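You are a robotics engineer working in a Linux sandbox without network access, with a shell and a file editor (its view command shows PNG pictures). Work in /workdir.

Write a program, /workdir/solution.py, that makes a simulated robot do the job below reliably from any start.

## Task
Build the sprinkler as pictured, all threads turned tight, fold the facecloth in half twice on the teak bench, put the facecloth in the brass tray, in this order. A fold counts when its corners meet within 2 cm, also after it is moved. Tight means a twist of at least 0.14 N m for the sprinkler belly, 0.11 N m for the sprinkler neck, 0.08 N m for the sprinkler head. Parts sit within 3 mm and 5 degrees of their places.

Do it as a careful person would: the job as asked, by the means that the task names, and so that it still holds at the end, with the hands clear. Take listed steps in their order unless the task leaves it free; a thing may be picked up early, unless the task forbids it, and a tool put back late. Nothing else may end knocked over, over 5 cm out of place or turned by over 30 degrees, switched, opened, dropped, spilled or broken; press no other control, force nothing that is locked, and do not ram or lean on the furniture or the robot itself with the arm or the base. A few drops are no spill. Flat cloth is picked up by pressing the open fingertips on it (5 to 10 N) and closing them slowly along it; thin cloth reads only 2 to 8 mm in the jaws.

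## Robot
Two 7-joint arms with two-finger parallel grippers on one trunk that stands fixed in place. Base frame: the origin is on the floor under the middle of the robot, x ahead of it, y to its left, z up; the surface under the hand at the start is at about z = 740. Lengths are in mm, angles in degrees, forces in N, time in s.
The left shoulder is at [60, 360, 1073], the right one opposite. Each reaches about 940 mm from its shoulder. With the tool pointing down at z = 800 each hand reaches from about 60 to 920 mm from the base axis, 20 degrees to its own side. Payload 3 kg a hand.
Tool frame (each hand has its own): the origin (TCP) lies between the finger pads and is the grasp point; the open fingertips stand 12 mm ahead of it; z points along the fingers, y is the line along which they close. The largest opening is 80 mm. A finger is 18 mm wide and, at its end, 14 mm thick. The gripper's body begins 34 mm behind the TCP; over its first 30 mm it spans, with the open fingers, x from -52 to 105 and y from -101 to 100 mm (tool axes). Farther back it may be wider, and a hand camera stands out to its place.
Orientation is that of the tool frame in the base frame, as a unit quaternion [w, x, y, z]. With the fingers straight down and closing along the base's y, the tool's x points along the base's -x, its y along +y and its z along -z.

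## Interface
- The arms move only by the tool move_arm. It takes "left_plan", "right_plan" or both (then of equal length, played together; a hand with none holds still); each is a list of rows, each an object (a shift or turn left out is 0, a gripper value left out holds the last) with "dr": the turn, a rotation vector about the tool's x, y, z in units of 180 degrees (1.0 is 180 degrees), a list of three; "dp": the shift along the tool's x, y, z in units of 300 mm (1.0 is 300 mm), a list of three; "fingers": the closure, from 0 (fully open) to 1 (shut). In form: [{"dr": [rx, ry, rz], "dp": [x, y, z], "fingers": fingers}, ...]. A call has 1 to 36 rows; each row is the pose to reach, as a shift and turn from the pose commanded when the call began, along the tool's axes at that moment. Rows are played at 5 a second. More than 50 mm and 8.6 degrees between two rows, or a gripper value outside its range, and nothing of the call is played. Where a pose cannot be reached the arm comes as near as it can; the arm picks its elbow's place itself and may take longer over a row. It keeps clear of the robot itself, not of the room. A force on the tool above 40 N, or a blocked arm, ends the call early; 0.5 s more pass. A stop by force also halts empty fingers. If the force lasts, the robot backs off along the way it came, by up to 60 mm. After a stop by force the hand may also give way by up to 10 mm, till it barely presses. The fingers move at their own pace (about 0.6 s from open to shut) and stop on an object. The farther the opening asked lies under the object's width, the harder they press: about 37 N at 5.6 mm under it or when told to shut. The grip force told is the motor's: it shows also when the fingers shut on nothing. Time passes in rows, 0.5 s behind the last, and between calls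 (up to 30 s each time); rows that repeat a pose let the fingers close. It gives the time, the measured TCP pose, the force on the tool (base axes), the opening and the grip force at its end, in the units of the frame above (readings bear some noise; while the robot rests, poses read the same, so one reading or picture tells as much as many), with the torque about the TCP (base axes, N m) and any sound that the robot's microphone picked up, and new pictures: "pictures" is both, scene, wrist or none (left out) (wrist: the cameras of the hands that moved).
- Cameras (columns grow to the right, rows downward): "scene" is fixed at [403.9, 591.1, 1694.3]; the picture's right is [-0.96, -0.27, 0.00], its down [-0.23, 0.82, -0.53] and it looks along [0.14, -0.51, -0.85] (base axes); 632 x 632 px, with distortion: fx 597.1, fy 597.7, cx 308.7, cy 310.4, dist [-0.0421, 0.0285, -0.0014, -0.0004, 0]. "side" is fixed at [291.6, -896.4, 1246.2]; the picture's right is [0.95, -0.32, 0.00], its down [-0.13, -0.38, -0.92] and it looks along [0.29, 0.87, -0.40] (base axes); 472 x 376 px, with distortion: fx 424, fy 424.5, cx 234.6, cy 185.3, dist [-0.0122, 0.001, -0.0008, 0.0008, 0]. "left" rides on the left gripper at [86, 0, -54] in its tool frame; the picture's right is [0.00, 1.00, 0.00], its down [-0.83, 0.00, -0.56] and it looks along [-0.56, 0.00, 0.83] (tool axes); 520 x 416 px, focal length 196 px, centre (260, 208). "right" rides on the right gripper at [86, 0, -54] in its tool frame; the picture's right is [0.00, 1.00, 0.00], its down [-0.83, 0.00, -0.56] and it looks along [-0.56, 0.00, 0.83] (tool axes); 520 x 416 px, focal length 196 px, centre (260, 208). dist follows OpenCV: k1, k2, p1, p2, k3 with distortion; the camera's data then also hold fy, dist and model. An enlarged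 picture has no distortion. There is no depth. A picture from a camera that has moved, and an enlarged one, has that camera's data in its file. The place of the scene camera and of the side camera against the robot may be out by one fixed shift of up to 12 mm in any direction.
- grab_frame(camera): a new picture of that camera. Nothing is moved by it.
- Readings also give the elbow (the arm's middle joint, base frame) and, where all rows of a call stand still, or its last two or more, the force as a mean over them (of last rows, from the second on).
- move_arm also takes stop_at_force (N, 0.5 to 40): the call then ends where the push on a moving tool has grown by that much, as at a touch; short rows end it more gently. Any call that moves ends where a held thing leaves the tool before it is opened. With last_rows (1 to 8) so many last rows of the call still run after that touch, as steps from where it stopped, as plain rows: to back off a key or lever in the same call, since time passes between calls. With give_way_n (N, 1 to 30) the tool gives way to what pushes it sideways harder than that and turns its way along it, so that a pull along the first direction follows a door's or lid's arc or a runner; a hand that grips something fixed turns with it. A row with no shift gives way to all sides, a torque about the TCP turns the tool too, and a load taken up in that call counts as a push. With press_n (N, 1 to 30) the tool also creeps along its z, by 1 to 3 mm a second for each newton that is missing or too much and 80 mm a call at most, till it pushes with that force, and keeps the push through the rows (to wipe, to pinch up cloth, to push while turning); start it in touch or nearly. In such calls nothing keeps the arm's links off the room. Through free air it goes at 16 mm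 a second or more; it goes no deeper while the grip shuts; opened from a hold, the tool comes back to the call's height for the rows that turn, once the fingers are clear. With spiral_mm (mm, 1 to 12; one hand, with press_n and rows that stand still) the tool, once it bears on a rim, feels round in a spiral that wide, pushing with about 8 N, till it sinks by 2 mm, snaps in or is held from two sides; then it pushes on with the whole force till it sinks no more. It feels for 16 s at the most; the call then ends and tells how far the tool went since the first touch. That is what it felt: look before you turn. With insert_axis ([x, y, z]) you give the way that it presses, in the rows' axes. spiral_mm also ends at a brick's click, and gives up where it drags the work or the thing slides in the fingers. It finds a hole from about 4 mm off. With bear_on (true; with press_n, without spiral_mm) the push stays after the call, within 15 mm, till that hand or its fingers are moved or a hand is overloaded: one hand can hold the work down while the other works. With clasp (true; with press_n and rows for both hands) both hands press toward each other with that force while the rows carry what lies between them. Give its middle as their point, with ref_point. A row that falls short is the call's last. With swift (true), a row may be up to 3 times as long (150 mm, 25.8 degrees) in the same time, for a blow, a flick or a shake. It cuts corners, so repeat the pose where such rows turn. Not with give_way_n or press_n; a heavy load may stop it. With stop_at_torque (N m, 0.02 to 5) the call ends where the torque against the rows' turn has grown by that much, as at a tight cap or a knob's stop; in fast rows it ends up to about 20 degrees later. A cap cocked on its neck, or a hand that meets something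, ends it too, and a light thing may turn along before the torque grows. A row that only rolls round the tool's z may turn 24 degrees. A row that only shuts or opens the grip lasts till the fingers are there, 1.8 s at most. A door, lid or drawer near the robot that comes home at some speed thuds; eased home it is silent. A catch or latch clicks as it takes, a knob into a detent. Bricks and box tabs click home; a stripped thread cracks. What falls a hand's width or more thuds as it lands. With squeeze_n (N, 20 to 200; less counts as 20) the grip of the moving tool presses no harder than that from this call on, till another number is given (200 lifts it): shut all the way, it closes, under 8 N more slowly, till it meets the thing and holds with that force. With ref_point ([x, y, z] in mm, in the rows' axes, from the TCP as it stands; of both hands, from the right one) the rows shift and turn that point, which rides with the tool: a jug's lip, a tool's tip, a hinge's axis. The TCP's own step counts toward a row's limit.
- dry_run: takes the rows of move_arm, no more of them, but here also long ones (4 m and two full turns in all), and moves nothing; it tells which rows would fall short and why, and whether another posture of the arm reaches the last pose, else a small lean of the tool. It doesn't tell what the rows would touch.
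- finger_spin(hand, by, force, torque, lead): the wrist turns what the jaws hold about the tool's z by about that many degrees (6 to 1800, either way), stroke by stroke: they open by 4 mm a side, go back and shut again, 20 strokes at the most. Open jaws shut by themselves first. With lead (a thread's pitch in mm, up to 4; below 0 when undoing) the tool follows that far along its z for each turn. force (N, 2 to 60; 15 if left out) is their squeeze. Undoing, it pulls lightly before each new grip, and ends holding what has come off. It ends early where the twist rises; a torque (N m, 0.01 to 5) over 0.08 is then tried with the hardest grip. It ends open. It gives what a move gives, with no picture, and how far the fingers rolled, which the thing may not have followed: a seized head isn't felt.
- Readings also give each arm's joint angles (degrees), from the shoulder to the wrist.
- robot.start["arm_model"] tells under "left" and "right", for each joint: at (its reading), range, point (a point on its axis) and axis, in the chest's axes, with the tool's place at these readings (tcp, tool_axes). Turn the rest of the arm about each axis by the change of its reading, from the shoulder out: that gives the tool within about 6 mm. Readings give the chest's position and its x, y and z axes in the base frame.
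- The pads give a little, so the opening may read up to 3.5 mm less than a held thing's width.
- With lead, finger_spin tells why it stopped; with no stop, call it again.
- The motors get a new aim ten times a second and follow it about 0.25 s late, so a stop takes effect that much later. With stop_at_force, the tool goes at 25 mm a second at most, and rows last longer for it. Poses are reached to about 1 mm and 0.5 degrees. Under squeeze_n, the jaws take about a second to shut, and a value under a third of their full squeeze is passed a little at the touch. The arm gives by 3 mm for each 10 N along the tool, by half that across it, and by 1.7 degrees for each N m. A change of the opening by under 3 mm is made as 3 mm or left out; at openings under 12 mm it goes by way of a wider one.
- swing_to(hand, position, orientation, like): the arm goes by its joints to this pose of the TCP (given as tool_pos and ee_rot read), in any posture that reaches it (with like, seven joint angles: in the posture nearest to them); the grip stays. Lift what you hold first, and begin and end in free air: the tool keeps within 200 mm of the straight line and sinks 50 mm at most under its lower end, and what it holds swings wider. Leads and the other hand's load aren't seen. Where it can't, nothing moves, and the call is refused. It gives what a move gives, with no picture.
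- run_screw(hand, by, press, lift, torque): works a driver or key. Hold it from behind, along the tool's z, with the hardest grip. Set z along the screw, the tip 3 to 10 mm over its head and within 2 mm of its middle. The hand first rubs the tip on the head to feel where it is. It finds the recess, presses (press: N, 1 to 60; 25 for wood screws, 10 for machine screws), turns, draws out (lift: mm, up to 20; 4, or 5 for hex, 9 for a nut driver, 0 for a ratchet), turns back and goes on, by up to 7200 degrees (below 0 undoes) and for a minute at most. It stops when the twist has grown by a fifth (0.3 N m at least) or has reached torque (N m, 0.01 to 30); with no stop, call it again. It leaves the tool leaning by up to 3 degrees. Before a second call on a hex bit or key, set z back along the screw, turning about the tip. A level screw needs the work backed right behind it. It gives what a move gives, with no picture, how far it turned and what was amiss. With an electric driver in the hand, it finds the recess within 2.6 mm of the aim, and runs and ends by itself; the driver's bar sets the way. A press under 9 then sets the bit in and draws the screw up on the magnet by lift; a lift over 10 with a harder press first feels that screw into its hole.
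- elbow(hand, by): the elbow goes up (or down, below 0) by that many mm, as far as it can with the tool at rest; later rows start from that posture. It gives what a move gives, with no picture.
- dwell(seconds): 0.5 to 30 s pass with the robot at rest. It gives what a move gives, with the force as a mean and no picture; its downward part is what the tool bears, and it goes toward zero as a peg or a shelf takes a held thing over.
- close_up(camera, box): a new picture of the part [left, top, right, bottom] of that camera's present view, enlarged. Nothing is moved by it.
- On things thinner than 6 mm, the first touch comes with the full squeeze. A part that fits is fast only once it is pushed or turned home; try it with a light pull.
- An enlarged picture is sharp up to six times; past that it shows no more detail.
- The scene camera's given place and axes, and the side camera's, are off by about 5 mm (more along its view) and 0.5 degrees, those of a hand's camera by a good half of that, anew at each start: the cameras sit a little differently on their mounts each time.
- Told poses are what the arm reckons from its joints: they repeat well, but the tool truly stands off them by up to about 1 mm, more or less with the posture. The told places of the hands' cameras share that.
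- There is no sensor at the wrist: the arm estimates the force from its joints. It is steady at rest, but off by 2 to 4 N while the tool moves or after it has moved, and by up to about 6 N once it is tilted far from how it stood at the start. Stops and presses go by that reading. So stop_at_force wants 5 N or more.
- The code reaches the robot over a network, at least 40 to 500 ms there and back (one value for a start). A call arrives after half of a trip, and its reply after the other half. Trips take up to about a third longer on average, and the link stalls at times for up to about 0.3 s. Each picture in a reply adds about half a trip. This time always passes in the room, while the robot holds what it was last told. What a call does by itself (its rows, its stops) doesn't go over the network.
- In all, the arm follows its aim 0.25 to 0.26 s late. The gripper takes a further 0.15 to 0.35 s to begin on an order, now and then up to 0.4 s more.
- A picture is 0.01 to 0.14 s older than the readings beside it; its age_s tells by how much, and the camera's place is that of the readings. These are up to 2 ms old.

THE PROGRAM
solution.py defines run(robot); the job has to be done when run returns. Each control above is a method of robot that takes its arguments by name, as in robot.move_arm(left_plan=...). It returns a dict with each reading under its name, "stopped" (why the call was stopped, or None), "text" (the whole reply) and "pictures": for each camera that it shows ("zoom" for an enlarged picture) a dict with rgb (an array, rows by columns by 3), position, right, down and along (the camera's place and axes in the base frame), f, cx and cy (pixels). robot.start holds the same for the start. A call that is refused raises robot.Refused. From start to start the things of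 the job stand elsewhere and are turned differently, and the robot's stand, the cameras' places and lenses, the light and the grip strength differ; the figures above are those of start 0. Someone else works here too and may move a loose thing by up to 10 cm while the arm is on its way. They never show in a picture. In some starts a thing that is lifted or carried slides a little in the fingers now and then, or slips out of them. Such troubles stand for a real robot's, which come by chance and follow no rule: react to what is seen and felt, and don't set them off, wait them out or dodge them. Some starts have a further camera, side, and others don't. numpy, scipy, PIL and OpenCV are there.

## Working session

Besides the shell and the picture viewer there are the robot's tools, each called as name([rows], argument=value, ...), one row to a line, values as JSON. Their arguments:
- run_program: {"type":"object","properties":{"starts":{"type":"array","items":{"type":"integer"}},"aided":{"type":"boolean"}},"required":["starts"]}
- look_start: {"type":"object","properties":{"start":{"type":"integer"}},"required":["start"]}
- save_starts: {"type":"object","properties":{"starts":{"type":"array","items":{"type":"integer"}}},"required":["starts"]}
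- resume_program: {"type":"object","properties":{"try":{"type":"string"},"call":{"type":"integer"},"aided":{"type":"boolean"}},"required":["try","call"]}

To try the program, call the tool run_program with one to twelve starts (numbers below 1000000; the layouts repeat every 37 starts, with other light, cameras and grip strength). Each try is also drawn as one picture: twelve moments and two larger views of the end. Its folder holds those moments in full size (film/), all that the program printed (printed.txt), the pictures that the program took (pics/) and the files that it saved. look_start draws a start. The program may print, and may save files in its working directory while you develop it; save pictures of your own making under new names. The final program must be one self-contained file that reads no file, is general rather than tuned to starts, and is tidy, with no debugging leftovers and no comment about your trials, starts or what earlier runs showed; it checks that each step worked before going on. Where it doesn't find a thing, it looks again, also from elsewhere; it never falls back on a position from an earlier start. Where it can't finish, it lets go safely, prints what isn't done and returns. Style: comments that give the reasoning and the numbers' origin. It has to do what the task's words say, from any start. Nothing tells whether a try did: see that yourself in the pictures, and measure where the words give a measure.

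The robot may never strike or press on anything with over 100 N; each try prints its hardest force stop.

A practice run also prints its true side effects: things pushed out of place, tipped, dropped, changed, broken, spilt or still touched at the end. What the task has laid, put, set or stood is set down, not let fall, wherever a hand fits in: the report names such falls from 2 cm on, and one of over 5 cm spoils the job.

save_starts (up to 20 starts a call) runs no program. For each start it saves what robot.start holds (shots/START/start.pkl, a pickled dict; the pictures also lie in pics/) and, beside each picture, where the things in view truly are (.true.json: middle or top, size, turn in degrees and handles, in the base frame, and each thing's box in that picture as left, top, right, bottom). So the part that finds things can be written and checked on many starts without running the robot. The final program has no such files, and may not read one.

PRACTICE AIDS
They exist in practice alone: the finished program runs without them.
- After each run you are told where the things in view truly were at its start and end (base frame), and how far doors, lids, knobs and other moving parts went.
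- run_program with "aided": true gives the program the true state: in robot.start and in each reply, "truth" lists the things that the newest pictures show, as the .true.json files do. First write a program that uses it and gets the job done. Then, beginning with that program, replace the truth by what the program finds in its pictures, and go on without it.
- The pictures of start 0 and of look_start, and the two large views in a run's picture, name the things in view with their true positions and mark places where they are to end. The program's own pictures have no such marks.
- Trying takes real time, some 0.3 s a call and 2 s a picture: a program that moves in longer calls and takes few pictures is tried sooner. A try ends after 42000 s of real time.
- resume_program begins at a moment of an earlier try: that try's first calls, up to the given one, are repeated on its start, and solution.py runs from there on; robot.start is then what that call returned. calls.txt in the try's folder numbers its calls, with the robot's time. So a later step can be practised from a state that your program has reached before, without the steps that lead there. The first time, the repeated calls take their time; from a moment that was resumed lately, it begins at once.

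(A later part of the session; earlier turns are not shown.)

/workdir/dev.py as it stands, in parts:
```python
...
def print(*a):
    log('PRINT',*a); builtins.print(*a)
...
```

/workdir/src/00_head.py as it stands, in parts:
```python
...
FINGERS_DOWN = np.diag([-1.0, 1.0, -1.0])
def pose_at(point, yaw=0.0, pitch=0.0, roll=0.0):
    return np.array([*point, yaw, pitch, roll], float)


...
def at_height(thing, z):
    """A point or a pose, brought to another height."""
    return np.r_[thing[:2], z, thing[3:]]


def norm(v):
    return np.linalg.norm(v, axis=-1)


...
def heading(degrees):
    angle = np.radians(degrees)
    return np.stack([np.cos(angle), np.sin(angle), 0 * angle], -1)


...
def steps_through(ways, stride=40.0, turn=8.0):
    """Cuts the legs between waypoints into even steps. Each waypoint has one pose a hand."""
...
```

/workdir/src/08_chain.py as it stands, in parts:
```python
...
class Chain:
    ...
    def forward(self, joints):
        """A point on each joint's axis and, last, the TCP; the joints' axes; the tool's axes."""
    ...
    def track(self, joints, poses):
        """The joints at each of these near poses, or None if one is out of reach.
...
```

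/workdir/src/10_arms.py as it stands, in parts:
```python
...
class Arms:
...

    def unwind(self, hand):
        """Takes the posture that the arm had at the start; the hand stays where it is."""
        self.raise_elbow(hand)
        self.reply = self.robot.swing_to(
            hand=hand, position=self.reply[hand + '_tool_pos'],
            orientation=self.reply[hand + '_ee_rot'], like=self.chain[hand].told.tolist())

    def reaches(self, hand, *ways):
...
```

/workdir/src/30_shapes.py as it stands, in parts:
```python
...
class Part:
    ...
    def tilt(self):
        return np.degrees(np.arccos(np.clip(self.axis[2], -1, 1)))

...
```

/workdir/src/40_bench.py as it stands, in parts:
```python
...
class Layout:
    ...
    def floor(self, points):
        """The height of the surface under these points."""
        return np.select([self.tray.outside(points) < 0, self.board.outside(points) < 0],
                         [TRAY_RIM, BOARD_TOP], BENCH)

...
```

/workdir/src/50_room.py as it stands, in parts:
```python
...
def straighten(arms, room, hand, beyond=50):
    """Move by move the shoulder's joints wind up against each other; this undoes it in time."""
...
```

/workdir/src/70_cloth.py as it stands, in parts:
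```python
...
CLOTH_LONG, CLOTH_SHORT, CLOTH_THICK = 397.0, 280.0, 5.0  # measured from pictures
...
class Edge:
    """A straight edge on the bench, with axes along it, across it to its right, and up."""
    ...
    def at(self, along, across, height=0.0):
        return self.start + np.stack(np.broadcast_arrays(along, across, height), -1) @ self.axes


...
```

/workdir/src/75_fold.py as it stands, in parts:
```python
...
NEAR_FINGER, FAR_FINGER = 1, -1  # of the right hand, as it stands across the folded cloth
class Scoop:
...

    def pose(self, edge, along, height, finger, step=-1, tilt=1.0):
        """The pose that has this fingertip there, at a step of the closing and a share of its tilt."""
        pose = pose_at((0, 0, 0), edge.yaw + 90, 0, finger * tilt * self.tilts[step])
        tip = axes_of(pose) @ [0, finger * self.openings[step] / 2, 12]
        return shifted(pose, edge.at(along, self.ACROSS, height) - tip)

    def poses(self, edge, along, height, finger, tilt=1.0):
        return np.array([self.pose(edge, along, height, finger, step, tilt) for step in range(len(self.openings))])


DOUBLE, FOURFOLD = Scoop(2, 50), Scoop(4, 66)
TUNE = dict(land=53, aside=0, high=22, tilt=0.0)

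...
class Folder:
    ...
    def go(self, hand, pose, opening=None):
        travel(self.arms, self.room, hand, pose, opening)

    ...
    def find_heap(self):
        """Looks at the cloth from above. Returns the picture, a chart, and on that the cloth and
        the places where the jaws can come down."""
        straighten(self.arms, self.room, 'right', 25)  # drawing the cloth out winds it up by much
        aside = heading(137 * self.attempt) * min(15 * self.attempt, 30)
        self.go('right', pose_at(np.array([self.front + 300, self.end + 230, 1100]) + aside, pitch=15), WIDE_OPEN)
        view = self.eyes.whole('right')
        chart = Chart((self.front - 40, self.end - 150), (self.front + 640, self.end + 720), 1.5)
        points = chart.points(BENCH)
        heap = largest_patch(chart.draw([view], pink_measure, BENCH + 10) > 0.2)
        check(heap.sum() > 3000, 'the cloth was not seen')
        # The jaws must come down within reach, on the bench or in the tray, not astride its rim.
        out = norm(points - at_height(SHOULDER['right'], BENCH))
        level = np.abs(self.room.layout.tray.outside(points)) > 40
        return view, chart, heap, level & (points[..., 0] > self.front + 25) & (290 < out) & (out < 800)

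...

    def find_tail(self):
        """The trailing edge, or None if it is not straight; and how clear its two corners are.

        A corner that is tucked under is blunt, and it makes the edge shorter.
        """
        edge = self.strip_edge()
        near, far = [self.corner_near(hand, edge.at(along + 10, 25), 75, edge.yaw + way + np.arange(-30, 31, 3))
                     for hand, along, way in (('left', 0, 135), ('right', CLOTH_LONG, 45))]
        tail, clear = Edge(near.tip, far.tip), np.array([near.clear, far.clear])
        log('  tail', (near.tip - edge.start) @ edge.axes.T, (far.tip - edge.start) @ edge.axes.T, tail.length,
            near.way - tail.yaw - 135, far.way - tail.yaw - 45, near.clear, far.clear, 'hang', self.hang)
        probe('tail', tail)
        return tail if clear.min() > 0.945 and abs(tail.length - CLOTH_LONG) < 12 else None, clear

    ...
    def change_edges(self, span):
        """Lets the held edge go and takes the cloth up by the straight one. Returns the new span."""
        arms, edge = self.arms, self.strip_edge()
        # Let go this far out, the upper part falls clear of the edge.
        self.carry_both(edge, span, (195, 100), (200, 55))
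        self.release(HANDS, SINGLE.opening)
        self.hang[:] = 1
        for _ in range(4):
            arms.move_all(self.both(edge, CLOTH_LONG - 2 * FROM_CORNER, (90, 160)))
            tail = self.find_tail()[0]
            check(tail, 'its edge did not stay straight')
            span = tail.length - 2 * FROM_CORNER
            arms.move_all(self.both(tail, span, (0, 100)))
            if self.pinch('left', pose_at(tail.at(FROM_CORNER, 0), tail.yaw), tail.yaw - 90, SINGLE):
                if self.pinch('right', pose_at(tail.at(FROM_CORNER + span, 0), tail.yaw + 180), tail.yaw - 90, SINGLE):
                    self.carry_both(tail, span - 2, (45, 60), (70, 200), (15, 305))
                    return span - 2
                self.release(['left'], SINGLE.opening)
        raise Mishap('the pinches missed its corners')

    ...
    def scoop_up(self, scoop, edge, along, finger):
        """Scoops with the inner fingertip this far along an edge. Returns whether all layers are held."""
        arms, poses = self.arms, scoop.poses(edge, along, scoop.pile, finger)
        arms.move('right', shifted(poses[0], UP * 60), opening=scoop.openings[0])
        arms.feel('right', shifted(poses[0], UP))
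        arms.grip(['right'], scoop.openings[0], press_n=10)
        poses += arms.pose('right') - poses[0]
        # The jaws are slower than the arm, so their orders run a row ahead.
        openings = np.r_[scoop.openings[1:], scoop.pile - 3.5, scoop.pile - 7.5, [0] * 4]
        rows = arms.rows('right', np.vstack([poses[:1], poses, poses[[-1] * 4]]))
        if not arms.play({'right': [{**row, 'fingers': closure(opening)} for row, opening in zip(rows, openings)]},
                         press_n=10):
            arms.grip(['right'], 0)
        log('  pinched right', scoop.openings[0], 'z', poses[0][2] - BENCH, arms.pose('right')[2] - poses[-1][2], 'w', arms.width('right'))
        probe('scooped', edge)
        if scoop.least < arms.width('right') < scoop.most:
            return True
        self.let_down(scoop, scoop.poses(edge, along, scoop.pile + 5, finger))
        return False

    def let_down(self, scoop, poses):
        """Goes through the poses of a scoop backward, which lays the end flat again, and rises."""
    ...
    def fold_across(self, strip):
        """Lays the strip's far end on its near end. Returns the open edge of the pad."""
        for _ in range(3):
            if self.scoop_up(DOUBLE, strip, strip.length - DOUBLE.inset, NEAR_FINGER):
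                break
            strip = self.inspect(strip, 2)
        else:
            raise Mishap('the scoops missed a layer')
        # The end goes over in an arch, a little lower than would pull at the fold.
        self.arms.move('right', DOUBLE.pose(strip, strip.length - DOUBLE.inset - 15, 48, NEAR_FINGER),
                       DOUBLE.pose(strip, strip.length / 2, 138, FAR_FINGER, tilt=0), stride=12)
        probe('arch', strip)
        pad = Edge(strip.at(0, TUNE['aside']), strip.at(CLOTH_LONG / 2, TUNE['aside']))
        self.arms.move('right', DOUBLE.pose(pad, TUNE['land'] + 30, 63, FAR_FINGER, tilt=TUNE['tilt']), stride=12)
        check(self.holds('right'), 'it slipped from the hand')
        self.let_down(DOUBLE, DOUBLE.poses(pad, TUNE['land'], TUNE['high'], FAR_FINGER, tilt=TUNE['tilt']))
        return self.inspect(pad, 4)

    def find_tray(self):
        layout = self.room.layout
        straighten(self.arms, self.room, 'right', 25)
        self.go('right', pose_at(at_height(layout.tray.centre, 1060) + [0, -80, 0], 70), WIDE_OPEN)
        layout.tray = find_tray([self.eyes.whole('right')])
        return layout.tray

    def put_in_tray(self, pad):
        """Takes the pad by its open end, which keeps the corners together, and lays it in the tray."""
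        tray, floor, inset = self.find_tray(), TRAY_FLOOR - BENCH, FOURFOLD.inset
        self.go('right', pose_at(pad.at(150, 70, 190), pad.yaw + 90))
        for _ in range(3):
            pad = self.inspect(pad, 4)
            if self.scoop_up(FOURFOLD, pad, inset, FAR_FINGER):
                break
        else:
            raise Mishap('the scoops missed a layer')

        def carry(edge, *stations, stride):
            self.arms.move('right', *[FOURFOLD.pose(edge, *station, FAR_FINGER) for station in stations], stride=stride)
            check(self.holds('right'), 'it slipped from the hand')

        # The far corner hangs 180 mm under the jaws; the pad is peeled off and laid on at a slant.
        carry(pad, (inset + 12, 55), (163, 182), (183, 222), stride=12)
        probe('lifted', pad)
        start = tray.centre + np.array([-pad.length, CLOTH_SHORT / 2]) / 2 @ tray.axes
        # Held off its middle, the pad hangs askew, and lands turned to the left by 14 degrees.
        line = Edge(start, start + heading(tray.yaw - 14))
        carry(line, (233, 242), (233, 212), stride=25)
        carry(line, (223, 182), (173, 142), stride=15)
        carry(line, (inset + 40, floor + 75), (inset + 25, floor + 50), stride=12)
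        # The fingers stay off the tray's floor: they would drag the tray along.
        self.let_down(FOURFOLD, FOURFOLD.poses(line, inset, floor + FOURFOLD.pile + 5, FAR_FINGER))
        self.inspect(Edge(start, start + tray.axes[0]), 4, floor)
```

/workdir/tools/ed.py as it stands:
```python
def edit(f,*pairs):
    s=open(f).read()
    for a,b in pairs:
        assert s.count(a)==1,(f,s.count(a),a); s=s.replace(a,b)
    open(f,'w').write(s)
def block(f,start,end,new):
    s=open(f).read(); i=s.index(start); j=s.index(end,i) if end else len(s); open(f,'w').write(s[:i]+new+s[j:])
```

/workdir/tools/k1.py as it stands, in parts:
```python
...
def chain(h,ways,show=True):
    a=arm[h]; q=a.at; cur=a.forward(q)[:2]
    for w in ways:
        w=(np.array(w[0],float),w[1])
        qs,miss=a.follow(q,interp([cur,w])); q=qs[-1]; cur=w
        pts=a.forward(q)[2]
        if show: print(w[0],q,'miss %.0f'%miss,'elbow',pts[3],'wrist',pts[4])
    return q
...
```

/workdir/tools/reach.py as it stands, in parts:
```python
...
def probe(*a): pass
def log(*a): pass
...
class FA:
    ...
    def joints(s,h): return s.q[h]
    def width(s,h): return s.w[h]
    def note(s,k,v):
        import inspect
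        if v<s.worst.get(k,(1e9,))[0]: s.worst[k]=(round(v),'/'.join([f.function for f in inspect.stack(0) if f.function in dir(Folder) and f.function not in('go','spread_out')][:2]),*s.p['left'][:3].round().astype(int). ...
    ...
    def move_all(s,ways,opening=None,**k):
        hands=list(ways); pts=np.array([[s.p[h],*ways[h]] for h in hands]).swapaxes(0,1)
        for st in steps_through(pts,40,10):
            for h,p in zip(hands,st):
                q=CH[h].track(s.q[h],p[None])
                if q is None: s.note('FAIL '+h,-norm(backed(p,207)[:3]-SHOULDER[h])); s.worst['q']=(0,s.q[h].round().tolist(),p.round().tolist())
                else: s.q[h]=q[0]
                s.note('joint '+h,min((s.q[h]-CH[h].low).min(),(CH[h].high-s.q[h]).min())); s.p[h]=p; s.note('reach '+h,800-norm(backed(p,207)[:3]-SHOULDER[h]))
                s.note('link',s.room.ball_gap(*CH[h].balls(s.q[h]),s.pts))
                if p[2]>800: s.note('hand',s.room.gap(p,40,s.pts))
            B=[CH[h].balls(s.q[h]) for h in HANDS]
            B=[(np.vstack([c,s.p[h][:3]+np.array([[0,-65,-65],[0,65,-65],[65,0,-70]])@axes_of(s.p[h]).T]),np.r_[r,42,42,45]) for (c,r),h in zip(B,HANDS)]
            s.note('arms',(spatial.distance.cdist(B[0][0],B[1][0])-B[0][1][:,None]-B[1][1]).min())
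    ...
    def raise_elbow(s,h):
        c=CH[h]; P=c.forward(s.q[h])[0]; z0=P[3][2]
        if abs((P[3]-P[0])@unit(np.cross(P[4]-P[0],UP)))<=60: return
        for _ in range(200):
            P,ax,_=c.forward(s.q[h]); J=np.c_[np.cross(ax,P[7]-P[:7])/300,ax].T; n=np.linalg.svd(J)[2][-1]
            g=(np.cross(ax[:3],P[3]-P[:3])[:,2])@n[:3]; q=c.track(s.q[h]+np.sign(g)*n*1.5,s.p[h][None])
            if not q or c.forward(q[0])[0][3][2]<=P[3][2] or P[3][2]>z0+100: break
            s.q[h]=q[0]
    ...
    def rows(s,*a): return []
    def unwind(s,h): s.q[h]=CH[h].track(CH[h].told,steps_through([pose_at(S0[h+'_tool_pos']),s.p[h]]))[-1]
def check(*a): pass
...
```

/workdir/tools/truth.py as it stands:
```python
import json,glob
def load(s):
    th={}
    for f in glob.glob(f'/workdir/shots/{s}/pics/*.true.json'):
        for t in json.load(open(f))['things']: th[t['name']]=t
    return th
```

```bash
cd /workdir && python3 - <<'E'
exec(open('tools/ed.py').read())
f='src/75_fold.py'
edit(f,
('''    def pose(self, edge, along, height, finger, step=-1, tilt=1.0):
        """The pose that has this fingertip there, at a step of the closing and a share of its tilt."""
        pose = pose_at((0, 0, 0), edge.yaw + 90, 0, finger * tilt * self.tilts[step])
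''','''    def pose(self, edge, along, height, finger, step=-1, tilt=None):
        """The pose that has this fingertip there at a step of the closing, tilted as then or as given."""
        pose = pose_at((0, 0, 0), edge.yaw + 90, 0, finger * (self.tilts[step] if tilt is None else tilt))
'''),
('def poses(self, edge, along, height, finger, tilt=1.0):','def poses(self, edge, along, height, finger, tilt=None):'),
("TUNE = dict(land=53, aside=0, high=22, tilt=0.0)","TUNE = dict(land=50, aside=-9, high=22, tilt=0.0, drop=14, swing=9)\nELBOW_OUT = [-70, 30, 75, 127, -46, 58, -37]  # a posture of the right arm, over the pad"),
('''    def find_tail(self):
        """The trailing edge, or None if it is not straight; and how clear its two corners are.
''','''    def find_tail(self, least_clear=0.945, slack=12):
        """The trailing edge, or None if it is not straight; and how clear its two corners are.
'''),
("clear.min() > 0.945 and abs(tail.length - CLOTH_LONG) < 12 else","clear.min() > least_clear and abs(tail.length - CLOTH_LONG) < slack else"),
("            tail = self.find_tail()[0]\n","            tail = self.find_tail(0.9, 15)[0]\n"),
('''        self.go('right', pose_at(pad.at(150, 70, 190), pad.yaw + 90))
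        for _ in range(3):''','''        self.go('right', pose_at(pad.at(150, 70, 190), pad.yaw + 90))
        # This near the shoulder the forearm would line up with the fingers, and the wrist lose a joint.
        self.arms.swing('right', ELBOW_OUT)
        log('  swung', self.arms.joints('right'), self.arms.pose('right'))
        for _ in range(3):'''),
('''        # Held off its middle, the pad hangs askew, and lands turned to the left by 14 degrees.
        line = Edge(start, start + heading(tray.yaw - 14))''','''        # Held off its middle, the pad hangs askew, and lands turned to the left by 9 degrees.
        line = Edge(start, start + heading(tray.yaw - TUNE['swing']))'''),
('''        carry(line, (inset + 40, floor + 75), (inset + 25, floor + 50), stride=12)
        # The fingers stay off the tray's floor: they would drag the tray along.
        self.let_down(FOURFOLD, FOURFOLD.poses(line, inset, floor + FOURFOLD.pile + 5, FAR_FINGER))
''','''        carry(line, (inset + 40, floor + 75), stride=12)
        # Tilted the other way, the jaws let the lowest layer fall open before it touches the floor.
        self.let_down(FOURFOLD, FOURFOLD.poses(line, inset + 5, floor + FOURFOLD.pile + TUNE['drop'], FAR_FINGER, -22))
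'''),
("'w', arms.width('right'))\n        probe('scooped'","'w', arms.width('right'), 'q6', arms.joints('right')[5])\n        probe('scooped'"),
)
edit('src/10_arms.py',
('''    def unwind(self, hand):
        """Takes the posture that the arm had at the start; the hand stays where it is."""
        self.raise_elbow(hand)
        self.reply = self.robot.swing_to(
            hand=hand, position=self.reply[hand + '_tool_pos'],
            orientation=self.reply[hand + '_ee_rot'], like=self.chain[hand].told.tolist())
''','''    def swing(self, hand, like):
        """Takes the posture that is nearest to these joint angles; the hand stays where it is."""
        self.reply = self.robot.swing_to(hand=hand, position=self.reply[hand + '_tool_pos'],
                                         orientation=self.reply[hand + '_ee_rot'], like=list(like))

    def unwind(self, hand):
        """Takes the posture that the arm had at the start."""
        self.raise_elbow(hand)
        self.swing(hand, self.chain[hand].told.tolist())
'''))
edit('tools/reach.py',
("    def unwind(s,h):","""    def swing(s,h,like):
        like=np.array(like,float); P,_,T=CH[h].forward(like); e=(Rotation.from_matrix(T)*Rotation.from_matrix(FINGERS_DOWN)).as_euler('ZYX',degrees=True)
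        q=CH[h].track(like,steps_through([np.r_[P[7],e],s.p[h]]))[-1]
        for t in np.linspace(0,1,9): s.note('swing',-norm(CH[h].forward(s.q[h]+t*(q-s.q[h]))[0][7]-s.p[h][:3]))
        s.q[h]=q; s.sw=True
    def unwind(s,h):"""),
("                s.note('link',","                if h=='right' and p[2]<800: s.note('q6',abs(s.q[h][5]))\n                s.note('link',"),
("lim={","lim={'q6':25,'swing':-60,"))
E
python3 tools/reach.py all 50 -135 | cut -c1-330
```

```text
0 {'q6': (8, 'let_down/fold_across', 590, 360, 1093, 419, -218, 774), 'swing': (-77, 'put_in_tray', 590, 360, 1093, 521, -304, 930)}
1 {'q6': (13, 'let_down/fold_across', 590, 360, 1093, 419, -133, 774), 'swing': (-77, 'put_in_tray', 590, 360, 1093, 521, -219, 930)}
2 {'q6': (8, 'let_down/fold_across', 590, 360, 1093, 424, -214, 774), 'swing': (-76, 'put_in_tray', 590, 360, 1093, 521, -298, 930)}
3 {'q6': (10, 'let_down/fold_across', 590, 360, 1093, 419, -256, 774), 'swing': (-94, 'put_in_tray', 590, 360, 1093, 521, -342, 930)}
4 {'q6': (7, 'let_down/fold_across', 590, 360, 1093, 405, -304, 774), 'swing': (-108, 'put_in_tray', 590, 360, 1093, 507, -390, 930)}
5 {'q6': (11, 'let_down/fold_across', 590, 360, 1093, 405, -174, 774), 'swing': (-92, 'put_in_tray', 590, 360, 1093, 507, -260, 930)}
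6 {'q6': (8, 'let_down/fold_across', 590, 360, 1093, 410, -257, 774), 'swing': (-100, 'put_in_tray', 590, 360, 1093, 507, -341, 930)}
7 {'q6': (9, 'let_down/fold_across', 590, 360, 1093, 419, -196, 774), 'swing': (-89, 'put_in_tray', 590, 360, 1093, 521, -282, 930)}
8 {'q6': (9, 'let_down/fold_across', 590, 360, 1093, 405, -233, 774), 'swing': (-99, 'put_in_tray', 590, 360, 1093, 507, -319, 930)}
9 {'q6': (13, 'let_down/fold_across', 590, 360, 1093, 469, -220, 774)}
10 {'q6': (9, 'let_down/fold_across', 590, 360, 1093, 405, -239, 774), 'swing': (-100, 'put_in_tray', 590, 360, 1093, 507, -325, 930)}
11 {'q6': (7, 'let_down/fold_across', 590, 360, 1093, 405, -236, 774), 'swing': (-101, 'put_in_tray', 590, 360, 1093, 507, -322, 930)}
12 {'q6': (7, 'let_down/fold_across', 590, 360, 1093, 405, -288, 774), 'swing': (-103, 'put_in_tray', 590, 360, 1093, 507, -374, 930)}
13 {'q6': (7, 'let_down/fold_across', 590, 360, 1093, 407, -193, 774), 'swing': (-84, 'put_in_tray', 590, 360, 1093, 507, -278, 930)}
14 {'q6': (8, 'let_down/fold_across', 590, 360, 1093, 405, -216, 774), 'swing': (-98, 'put_in_tray', 590, 360, 1093, 507, -302, 930)}
15 {'q6': (10, 'let_down/fold_across', 590, 360, 1093, 405, -181, 774), 'swing': (-94, 'put_in_tray', 590, 360, 1093, 507, -267, 930)}
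16 {'q6': (8, 'let_down/fold_across', 590, 360, 1093, 407, -218, 774), 'swing': (-98, 'put_in_tray', 590, 360, 1093, 507, -304, 930)}
17 {'q6': (10, 'let_down/fold_across', 590, 360, 1093, 405, -195, 774), 'swing': (-94, 'put_in_tray', 590, 360, 1093, 507, -281, 930)}
18 {'q6': (9, 'let_down/fold_across', 590, 360, 1093, 410, -237, 774), 'swing': (-100, 'put_in_tray', 590, 360, 1093, 507, -321, 930)}
19 {'q6': (11, 'let_down/fold_across', 590, 360, 1093, 419, -172, 774), 'swing': (-84, 'put_in_tray', 590, 360, 1093, 521, -258, 930)}
20 {'q6': (9, 'let_down/fold_across', 590, 360, 1093, 410, -228, 774), 'swing': (-98, 'put_in_tray', 590, 360, 1093, 507, -312, 930)}
21 {'q6': (12, 'let_down/fold_across', 590, 360, 1093, 405, -123, 774), 'swing': (-69, 'put_in_tray', 590, 360, 1093, 507, -209, 930)}
22 {'q6': (12, 'let_down/fold_across', 590, 360, 1093, 472, -226, 774), 'swing': (-65, 'put_in_tray', 590, 360, 1093, 571, -311, 930)}
23 {'q6': (13, 'let_down/fold_across', 590, 360, 1093, 405, -148, 774), 'swing': (-86, 'put_in_tray', 590, 360, 1093, 507, -234, 930)}
24 {'q6': (11, 'let_down/fold_across', 590, 360, 1093, 471, -254, 774), 'swing': (-67, 'put_in_tray', 590, 360, 1093, 571, -340, 930)}
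25 {'q6': (5, 'let_down/fold_across', 590, 360, 1093, 408, -291, 774), 'swing': (-104, 'put_in_tray', 590, 360, 1093, 507, -375, 930)}
26 {'q6': (11, 'let_down/fold_across', 590, 360, 1093, 405, -175, 774), 'swing': (-92, 'put_in_tray', 590, 360, 1093, 507, -261, 930)}
27 {'q6': (8, 'let_down/fold_across', 590, 360, 1093, 405, -173, 774), 'swing': (-80, 'put_in_tray', 590, 360, 1093, 507, -259, 930)}
28 {'q6': (11, 'let_down/fold_across', 590, 360, 1093, 469, -268, 774), 'swing': (-68, 'put_in_tray', 590, 360, 1093, 571, -354, 930)}
29 {'q6': (11, 'let_down/fold_across', 590, 360, 1093, 419, -166, 774), 'swing': (-66, 'put_in_tray', 590, 360, 1093, 521, -252, 930)}
30 {'q6': (15, 'let_down/fold_across', 590, 360, 1093, 405, -118, 774), 'swing': (-79, 'put_in_tray', 590, 360, 1093, 507, -204, 930)}
31 {'q6': (9, 'let_down/fold_across', 590, 360, 1093, 424, -194, 774), 'swing': (-72, 'put_in_tray', 590, 360, 1093, 521, -278, 930)}
32 {'q6': (8, 'let_down/fold_across', 590, 360, 1093, 405, -224, 774), 'swing': (-99, 'put_in_tray', 590, 360, 1093, 507, -310, 930)}
33 {'q6': (10, 'let_down/fold_across', 590, 360, 1093, 419, -171, 774), 'swing': (-84, 'put_in_tray', 590, 360, 1093, 521, -257, 930)}
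34 {'q6': (9, 'let_down/fold_across', 590, 360, 1093, 405, -242, 774), 'swing': (-101, 'put_in_tray', 590, 360, 1093, 507, -328, 930)}
35 {'q6': (13, 'let_down/fold_across', 590, 360, 1093, 419, -129, 774), 'swing': (-76, 'put_in_tray', 590, 360, 1093, 521, -215, 930)}
36 {'q6': (9, 'let_down/fold_across', 590, 360, 1093, 419, -197, 774), 'swing': (-73, 'put_in_tray', 590, 360, 1093, 521, -283, 930)}
```

```bash
cd /workdir && python3 - <<'E'
exec(open('tools/ed.py').read())
f='src/75_fold.py'
edit(f,
('''        """Lays the strip's far end on its near end. Returns the open edge of the pad."""
''','''        """Lays the strip's far end on its near end. Returns the open edge of the pad."""
        self.arms.swing('right', ELBOW_OUT)
'''),
("        straighten(self.arms, self.room, 'right', 25)\n        self.go('right', pose_at(at_height(layout.tray.centre","        self.go('right', pose_at(at_height(layout.tray.centre"))
E
python3 tools/reach.py all 50 -135 | cut -c1-250 | sed 's/590, 360, 1093, //g' | head -40
```

```text
0 {'q6': (23, 'scoop_up/scoop_up', 420, -219, 792)}
1 {}
2 {'q6': (23, 'scoop_up/scoop_up', 420, -212, 792)}
3 {'q6': (20, 'scoop_up/scoop_up', 420, -257, 792)}
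4 {'q6': (16, 'scoop_up/scoop_up', 406, -304, 792)}
5 {'q6': (20, 'pinch/pinch', 567, -286, 757)}
6 {'q6': (16, 'scoop_up/scoop_up', 406, -256, 792)}
7 {'q6': (24, 'scoop_up/scoop_up', 420, -196, 792)}
8 {'q6': (19, 'scoop_up/scoop_up', 406, -234, 792)}
9 {}
10 {'q6': (18, 'scoop_up/scoop_up', 406, -240, 792)}
11 {'q6': (19, 'scoop_up/scoop_up', 406, -236, 792)}
12 {'q6': (14, 'scoop_up/scoop_up', 406, -288, 792)}
13 {'q6': (22, 'scoop_up/scoop_up', 406, -193, 792)}
14 {'q6': (20, 'pinch/pinch', 567, -286, 757)}
15 {'q6': (20, 'pinch/pinch', 567, -286, 757)}
16 {'q6': (19, 'pinch/pinch', 567, -336, 757)}
17 {'q6': (20, 'pinch/pinch', 567, -286, 757)}
18 {'q6': (19, 'scoop_up/scoop_up', 406, -235, 792)}
19 {}
20 {'q6': (20, 'scoop_up/scoop_up', 406, -226, 792)}
21 {}
22 {}
23 {'q6': (22, 'pinch/pinch', 567, -236, 757)}
24 {}
25 {'q6': (14, 'scoop_up/scoop_up', 406, -290, 792)}
26 {'q6': (22, 'pinch/pinch', 567, -236, 757)}
27 {'q6': (24, 'scoop_up/scoop_up', 406, -174, 792)}
28 {}
29 {}
30 {'q6': (22, 'pinch/pinch', 567, -236, 757)}
31 {'q6': (24, 'scoop_up/scoop_up', 420, -193, 792)}
32 {'q6': (19, 'pinch/pinch', 567, -336, 757)}
33 {}
34 {'q6': (18, 'scoop_up/scoop_up', 406, -243, 792)}
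35 {}
36 {'q6': (24, 'scoop_up/scoop_up', 420, -198, 792)}
```

```bash
cd /workdir && cat > /tmp/sw.py <<'E'
exec(open('/workdir/tools/lay.py').read().split("if __name__")[0])
c=CH['right']; q=np.array([-70,30,75,127,-46,58,-37.]); P,_,T=c.forward(q); e=(Rotation.from_matrix(T)*Rotation.from_matrix(FINGERS_DOWN)).as_euler('ZYX',degrees=True)
p=pose_at([510,-300,930],70,10)
q=c.track(q,steps_through([np.r_[P[7],e],p]))[-1]; print(c.low,c.high)
for k in range(40):
    P,ax,_=c.forward(q)
    if k%4==0: print(q.round(),P[3].round())
    J=np.c_[np.cross(ax,P[7]-P[:7])/300,ax].T; n=np.linalg.svd(J)[2][-1]; g=(np.cross(ax[:3],P[3]-P[:3])[:,1])@n[:3]
    q=c.track(q-np.sign(g)*n*3,p[None])[0]
E
python3 /tmp/sw.py
```

```text
[-164.  -99. -164.    6. -164.  -33. -209.] [164.  99. 164. 174. 164. 179. 119.]
[-80.  24.  91. 139. -41.  55. -30.] [ 163. -471. 1362.]
[-80.  31.  91. 138. -48.  59. -26.] [ 170. -505. 1344.]
[-79.  39.  91. 138. -54.  65. -22.] [ 178. -537. 1321.]
[-79.  47.  92. 137. -60.  71. -18.] [ 186. -567. 1292.]
[-78.  55.  93. 136. -65.  77. -15.] [ 194. -592. 1259.]
[-77.  63.  95. 136. -70.  84. -13.] [ 203. -612. 1223.]
[-76.  71.  96. 135. -74.  91. -11.] [ 211. -627. 1184.]
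[-75.  79.  98. 135. -79.  98. -10.] [ 220. -636. 1143.]
[-73.  88. 100. 134. -83. 105.  -9.] [ 228. -639. 1101.]
[-74.  88. 100. 134. -83. 105.  -9.] [ 227. -639. 1100.]
```

```bash
cd /workdir && sed -i 's/^ELBOW_OUT = \[.*\]  #/ELBOW_OUT = [-79, 47, 92, 137, -60, 71, -18]  #/' src/75_fold.py && sed -i "s/'swing':-60/'swing':-120/" tools/reach.py && python3 tools/reach.py all 50 -135 | cut -c1-250 | sed 's/590, 360, 1093, //g' | grep -v '{}' | grep -v pinch/pinch
```

```text
(no output)
```

```bash
cd /workdir && cat src/65_build.py src/55_scout.py
```

```text
# ---------------------------------------------------------------- building the sprinkler
STROKE = WOUND_UP - UNWOUND - 5
# The foot is loose on the board. A light push keeps it still while a thread runs in. It then
# slips round at about 0.013 N m for each newton, so the push sets the twist and also limits it.
LIGHT_PUSH, FIRM_PUSHES = 7, (15, 18, 21, 24)
# A part finds its seat from about 1.2 mm off, so these aims leave no gap between them.
NUDGES = [np.zeros(3)] + [heading(angle) * reach for reach, count in ((1.4, 6), (2.8, 12))
                          for angle in np.arange(count) * 360 / count]
CROWDED = 125  # nearer to the foot than this, the hand's body may not fit in beside the stack


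class Builder:
    """Builds the sprinkler on its foot with the left hand."""

    def __init__(self, arms, eyes):
        self.arms, self.eyes = arms, eyes
        self.scout = Scout(arms, eyes)
        self.built = 0  # steps that are done
        self.started = False  # whether the next step's part has got onto its seat
        self.held = None  # the part in the hand as it lay when it was taken, and the grip

    @property
    def room(self):
        return self.scout.room

    def build(self):
        """Returns whether the sprinkler is complete."""
        mishaps = []  # how many steps were done at each
        while mishaps.count(self.built) < 8:
            try:
                self.free_the_hand()
                self.scout.survey(self.built, self.started, len(mishaps))
                while self.built < len(STEPS):
                    self.add(STEPS[self.built])
                return True
            except Mishap as mishap:
                print(f'Sprinkler: {mishap}.')
                mishaps.append(self.built)
        return False

    def add(self, step):
        if self.started:
            part = self.on_its_seat(step)
            self.take(part, top_grip(part, step, arm_heading('left', part.centre) + WOUND_UP))
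        else:
            if self.built < 3:
                self.clear_round_the_foot()
            self.take(*self.ready(step))
            self.insert(step)
        if step.thread:
            self.screw(step)
        else:
            self.arms.roll('left', 20, press_n=LIGHT_PUSH)  # a little turn lets it slip home
        self.let_go()
        part = self.on_its_seat(step)
        if abs(part.at(0)[2] - BOARD_TOP - step.seat) > 2.5 or part.tilt > 4:
            raise Mishap(f'the {step.shape.name} is not home')
        self.built, self.started = self.built + 1, False

    def on_its_seat(self, step):
        part = self.scout.inspect(self.built)
        if part is None:
            self.started = False
            raise Mishap(f'the {step.shape.name} is not on its seat')
        return part

    def ready(self, step):
        """Gets a part to stand upright where it can be taken from above. Returns it and that grip."""
        name = step.shape.name
        for _ in range(7):
            part = self.scout.study(name)
            grip = plan_top_grip(self.arms, self.room, part, step) if part.tilt < 6 else None
            if grip:
                return part, grip
            if not self.shift(part, step):  # clear the nearest neighbour away
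                loose = [other for other in self.room.others(name) if other.shape.name != 'foot']
                loose.sort(key=lambda other: norm(other.surface() - part.centre).min())
                if not (loose and self.shift(self.scout.study(loose[0].shape.name))):
                    raise Mishap(f'there was no way to take the {name}')
        raise Mishap(f'the {name} would not stand up')

    def shift(self, part, step=None):
        """Sets a part down in the open; for a step, nearer upright. Returns whether there was a way."""
        plan = (step and part.tilt >= 6 and plan_move(self.arms, self.room, part, tippings(part, step))
                or plan_move(self.arms, self.room, part, carryings(part)))
        log('  move', plan)
        if plan:
            self.take(part, plan[0])
            self.set_down(plan[1])
        return bool(plan)

    def clear_round_the_foot(self):
        """Moves the last parts off, where the hand could not get at them beside the tall neck."""
        for step in STEPS[3:]:
            part = self.room.parts.get(step.shape.name)
            if part and norm((part.centre - self.room.parts['foot'].centre)[:2]) < CROWDED:
                self.shift(self.scout.study(step.shape.name), step)

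    def take(self, part, grip):
        """Grips a part, if it is still where it was seen."""
        arms, name, pose = self.arms, part.shape.name, grip.pose
        lookout, hover = hover_over(part, pose)
        travel(arms, self.room, 'left', lookout, WIDE_OPEN)
        view = self.eyes.closer('left', part.envelope(8))
        again = align([view], part, (1, 1, 0.5, 1), windows=(1.5, 1, 0.7))
        log('  check', name, again.centre - part.centre, edge_support([view], again))
        if edge_support([view], again) < 0.3 or norm(again.centre - part.centre) > 2.5:
            raise Mishap(f'the {name} has moved')
        arms.grip(['left'], grip.opening)
        if arms.feel('left', hover, pose) and norm((arms.pose('left') - pose)[:3]) > 2.5:
            raise Mishap(f'the hand touched something on its way to the {name}')
        arms.grip(['left'], 0)
        self.held = (part, grip._replace(pose=arms.pose('left')))
        log('  took', name, arms.width('left'), grip.width, (arms.pose('left') - pose))
        self.check_hold()

    def check_hold(self):
        part, grip = self.held
        # A part gripped askew, or at a flange, may go over onto a narrower piece.
        if not grip.width / 2 < self.arms.width('left') < grip.width + 5:
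            raise Mishap(f'the {part.shape.name} is not properly in the hand')

    def load(self):
        part, grip = self.held
        return part.carried(grip.pose, self.arms.pose('left'))

    def set_down(self, place):
        arms = self.arms
        travel(arms, self.room, 'left', shifted(place, UP * 20), load=self.load())
        self.check_hold()
        arms.feel('left', shifted(place, -UP * 3), stride=2)
        log('  set down', arms.pose('left') - place, arms.width('left'))
        arms.move('left', shifted(arms.pose('left'), UP * 1.0))
        part = self.load()
        self.room.parts[part.shape.name] = part
        self.let_go()

    def let_go(self):
        """Takes the push off, opens the jaws just enough, and draws them back off the part."""
        arms = self.arms
        arms.ease('left')
        if self.held:
            arms.grip(['left'], max(self.held[1].opening, arms.width('left') + JAW_PLAY[-1]))
        self.held = None
        pose = arms.pose('left')
        arms.move('left', backed(pose, 15), backed(pose, 55), stride=15)

    def free_the_hand(self):
        """After a mishap: sets down what is still held, and backs off."""
        arms = self.arms
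        if self.held and not self.started and arms.width('left') > 4:
            grip = Grip(arms.pose('left'), arms.width('left'), arms.width('left') + JAW_PLAY[0])
            self.held = (self.load(), grip)
            place = plan_set_down(self.room, stance(arms, 'left'), *self.held, grip.pose[4])
            if place is None:
                raise Mishap('there was no room to set the part down')
            self.set_down(place)
        elif self.held or arms.pose('left')[2] < 1000:
            self.let_go()

    def foot_of_load(self, step):
        """Where the bottom of the upright part in the hand is, counted from the TCP."""
        pose = self.arms.pose('left')
        fingers = axes_of(pose)[:, 2]
        meant = Part(step.shape, pose[:3] + fingers * (step.top_grip[0] - step.shape.height / 2), -fingers)
        views = [self.eyes.closer('left', meant.envelope(14))]
        # It may have slid toward the tips.
        fits = [align(views, Part(step.shape, meant.centre + fingers * slid, -fingers),
                      (0.7, 0.7, 3, 2), windows=(4, 3, 2, 1.5, 1, 0.7)) for slid in (0, 5, 10, 15)]
        part = max(fits, key=lambda fit: edge_support(views, fit))
        log('  in hand', part.at(0) - meant.at(0), part.tilt, edge_support(views, part))
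        if (edge_support(views, part) < SURE or part.tilt > 4
                or norm((part.centre - meant.centre)[:2]) > 3):
            raise Mishap(f'the {step.shape.name} has slipped askew in the hand')
        return part.at(0) - pose[:3]

    def insert(self, step):
        """Carries the held part over the stack and lowers it onto its seat."""
        arms, room, name = self.arms, self.room, step.shape.name
        stack = room.parts['foot']
        over = stack.at(stack.shape.height + step.top_grip[0] + 22)
        yaw = arm_heading('left', over) + WOUND_UP
        travel(arms, room, 'left', pose_at(over, yaw - 180), load=self.load())
        views = [self.eyes.closer('left', stack.envelope(10))]
        arms.move('left', pose_at(over, yaw))
        views.append(self.eyes.closer('left', stack.envelope(10)))
        self.check_hold()
        stack = self.scout.locate_stack(views, self.built)
        offset = self.foot_of_load(step)
        seat = stack.at(step.seat + step.run)
        for nudge in NUDGES:
            aim = pose_at(seat + nudge - offset, yaw)
            clear = stack.at(stack.shape.height + 5)[2] - offset[2]
            arms.settle('left', at_height(aim, clear))
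            arms.feel('left', shifted(aim, -UP * 4), stride=2)
            log('  inserted', name, nudge[:2], arms.pose('left') - aim, arms.reply['left_contact_force'])
            if arms.pose('left')[2] < aim[2] + 2.5:
                break
            arms.move('left', at_height(arms.pose('left'), clear + 10))
            self.check_hold()
            again = self.foot_of_load(step)
            if abs(again[2] - offset[2]) > 2.5:  # it has slid since
                offset = again
        else:
            raise Mishap(f'the {name} did not go in')
        arms.ease('left')
        self.started = True
        del room.parts[name]
        room.parts['foot'] = stack_at(stack.centre, self.built + 1)

    def twist(self, **options):
        """Turns on in short steps and returns the mean torque, whose error changes with each move."""
        readings = []
        for _ in range(6):
            self.arms.roll('left', 7, **options)
            readings.append(self.arms.reply['left_ft_torque'][2])
        log('    twist', options, np.mean(readings), readings, self.arms.pose('left')[2], self.arms.width('left'))
        return np.mean(readings)

    def wind_back(self, pose, width):
        """Opens the jaws round the part and turns them back for the next stroke."""
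        self.arms.ease('left')
        self.arms.grip(['left'], width + 10)
        self.arms.roll('left', self.arms.pose('left')[3] - pose[3])
        self.arms.move('left', pose)

    def screw(self, step):
        """Turns the held part in, stroke by stroke, till it bears the twist that the task asks for."""
        arms, thread, width = self.arms, step.thread, step.top_grip[1]
        home = at_height(arms.pose('left'), BOARD_TOP + step.seat + step.top_grip[0])
        strokes = int(np.ceil(thread.turns * 360 / STROKE))
        for left in range(strokes)[::-1]:
            arms.roll('left', STROKE, press_n=LIGHT_PUSH)
            log('    stroke', arms.pose('left') - home, arms.width('left'), arms.reply['left_ft_torque'][2])
            self.wind_back(shifted(home, UP * step.run * left / strokes), width)
            if left:
                arms.grip(['left'], 0)
                self.check_hold()
        # What the torque reads with nothing in the jaws, over the same stretch of the turn.
        idle = np.mean([self.twist(), self.twist()])
        for push in FIRM_PUSHES:
            self.wind_back(home, width)
            arms.grip(['left'], 0)
            self.check_hold()
            for _ in range(3):
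                if self.twist(press_n=push) - idle > thread.twist:
                    return
                if arms.pose('left')[2] < home[2] - 5:  # the pads have slid down the part
                    break
        raise Mishap(f'the {step.shape.name} did not come tight')


# ---------------------------------------------------------------- looking at the sprinkler
OVERVIEW = pose_at((430, 280, 1090), pitch=15)  # shows the bench from the tray to the wall
# From the board's middle: x, y and the pitch at which the fingers hide none of the parts.
SURVEY = ((-15, -140, 15), (-100, 0, 5), (-15, 140, 15), (-60, 280, 10))
# Yaw from the arm's heading, pitch and distance. Seen from opposite sides, a camera's errors
# cancel; to measure those errors takes two distances as well.
STUDY = ((85, -10, 130), (-30, -10, 130), (-145, -10, 130))
CALIBRATION = ((90, 0, 120), (10, 0, 220), (-70, 0, 120), (-145, 0, 190))
SURE = 0.3  # fitted parts score 0.4 to 0.7, and fits to the wrong thing under 0.25


class Scout:
    """Finds the sprinkler's parts with the left hand's camera and keeps the room up to date."""

    def __init__(self, arms, eyes):
        self.arms, self.eyes = arms, eyes
        self.room = None
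        self.calibrated = False

    def survey(self, built, started, attempt):
        """Looks the bench over for the foot, with the parts that are on it, and the loose parts."""
        aside = heading(137 * attempt) * min(25 * attempt, 50)  # each time from other places
        now = self.arms.pose('left')
        self.arms.move('left', at_height(now, max(now[2], 1060)))
        self.arms.move('left', shifted(OVERVIEW, aside), opening=WIDE_OPEN)
        self.arms.raise_elbow('left')
        whole = self.eyes.whole('left')
        board = Layout([whole]).board
        # The parts start on the board or just beside it. Later they may be anywhere up to the wall.
        area = Oblong(board.centre + [-20, 90 * bool(attempt), 0], 0, (480, 700) if attempt else (420, 420))
        views = []
        for x, y, pitch in SURVEY[:4 if attempt else 3]:
            spot = np.maximum(board.centre + [x, y, 0] + aside, [350, 0, 1040])
            self.arms.move('left', pose_at(spot, pitch=pitch))
            views.append(self.eyes.closer('left', area.corners(), tiles=2))
        if not self.calibrated:
            self.find_parts([whole, *views], area, [[FOOT]])
            self.calibrate()
            for view in (whole, *views):
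                view.remount(self.eyes.mount['left'])
        loose = [step.shape for step in STEPS[built + started:]]
        # A small shape fits inside a large thing, so the large ones are found first.
        self.find_parts([whole, *views], area, [[STACKS[built + started]]] + [
            [shape] for shape in loose if shape.reach > 30] + [[s for s in loose if s.reach <= 30]])

    def find_parts(self, views, area, groups):
        self.room = Room(Layout(views), self.arms.chain)
        search = Search(views[1:], self.room.layout)
        log('  layout', self.room.layout.front - SPY.truth['bench']['top'][0], self.room.layout.wall - SPY.truth['bench']['top'][1]) if 'bench' in SPY.truth else 0
        for shapes in groups:
            while shapes:
                part, sure = search.find(shapes, area.centre, np.r_[area.half + 30, 0], count=2)
                log('  found', part, sure)
                if sure < 0.25:
                    break
                self.room.parts[part.shape.name] = part
                search.explain(part)
                shapes = [shape for shape in shapes if shape is not part.shape]
        if 'foot' not in self.room.parts:
            raise Mishap('the foot was not seen')

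    def viewpoint(self, part, yaw, pitch, distance):
        """The pose nearest to the one asked for that is free and points the fingers at the part."""
        points = self.room.obstacles()
        choices = itertools.product(range(-60, 61, 20), (0, 15, 30, 45), (0, 40, 80, 130, 190))
        for turn, lean, more in sorted(choices, key=lambda c: abs(c[0]) + c[1] + c[2] / 3):
            pose = pose_at(part.centre, arm_heading('left', part.centre) + yaw + turn, pitch + lean)
            pose = backed(pose, distance + more)
            if (in_reach('left', pose) and self.room.gap(pose, WIDE_OPEN, points) > 25
                    and self.room.route(stance(self.arms, 'left'), pose, WIDE_OPEN)):
                return pose
        raise Mishap(f'there was no place to see the {part.shape.name} from')

    def look_round(self, part, looks):
        """Enlarged pictures of a part from several sides."""
        straighten(self.arms, self.room, 'left')
        wound = self.arms.pose('left')[3] - arm_heading('left', part.centre)
        views = []
        for look in looks[::1 if abs(looks[0][0] - wound) < abs(looks[-1][0] - wound) else -1]:
            travel(self.arms, self.room, 'left', self.viewpoint(part, *look), WIDE_OPEN)
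            self.arms.raise_elbow('left')
            views.append(self.eyes.closer('left', part.envelope(18)))
        return views

    def calibrate(self):
        """Measures how the camera sits on the hand, with the foot on the board as the mark."""
        foot = self.room.parts['foot']
        # The other parts are not known yet, so the hand keeps over the tallest.
        views = self.look_round(foot, CALIBRATION)
        mount = np.zeros(6)
        foot = align(views, stack_at(foot.centre, 0), (6, 6, 0, 0), (12, 8, 6, 4, 3, 2, 1.5, 1, 0.7, 0.7), mount)
        log('  mount', mount[:3], np.degrees(mount[3:]), foot, edge_support(views, foot))
        if min(edge_support([view], foot) for view in views) < 0.45:
            raise Mishap('the foot did not stay put while it was looked at')
        self.eyes.mount['left'], self.calibrated = mount, True

    def study(self, name):
        """Looks closely at a loose part and returns it as it now lies."""
        if name not in self.room.parts:
            raise Mishap(f'the {name} was not seen')
        part = self.room.parts[name]
        search = Search(self.look_round(part, STUDY), self.room.layout)
        for other in self.room.others(name):
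            search.explain(other)
        part, sure = search.find([part.shape], part.centre, np.array([18, 18, 0]), known=[part])
        log('  study', part, sure, 'turned', max([f[1] for f in search.fits if f[0].axis @ part.axis < 0.9] + [0]))
        if sure < SURE:
            raise Mishap(f'the {name} was not where it had been')
        self.room.parts[name] = part
        return part

    def locate_stack(self, views, count):
        """The foot with so many parts on it, as these pictures show it."""
        before = stack_at(self.room.parts['foot'].centre, count)
        stack = align(views, before, (8, 8, 0.5, 0), windows=(12, 9, 6, 4, 3, 2, 1.5, 1, 0.7))
        log('  stack', stack, stack.centre - before.centre, [edge_support([v], stack) for v in views])
        if min(edge_support([view], stack) for view in views) < 0.3:
            raise Mishap('the foot was not where it had been')
        return stack

    def inspect(self, built):
        """Looks at the next step's seat. Returns its part, or None if that is not there."""
        step = STEPS[built]
        whole = stack_at(self.room.parts['foot'].centre, built + 1)
        views = self.look_round(whole, STUDY)
        stack = self.locate_stack(views, built)
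        self.room.parts['foot'] = stack_at(stack.centre, built + 1)
        seated = stack.at(step.seat + step.shape.height / 2)
        fits = [align(views, Part(step.shape, seated + UP * rise), (1, 1, 2, 3), windows=(3, 2, 1.5, 1, 0.7))
                for rise in (0, 4, 8)]
        part = max(fits, key=lambda fit: edge_support(views, fit))
        log('  inspect', part, edge_support(views, part), part.centre - seated)
        return part if edge_support(views, part) > 0.3 else None
```

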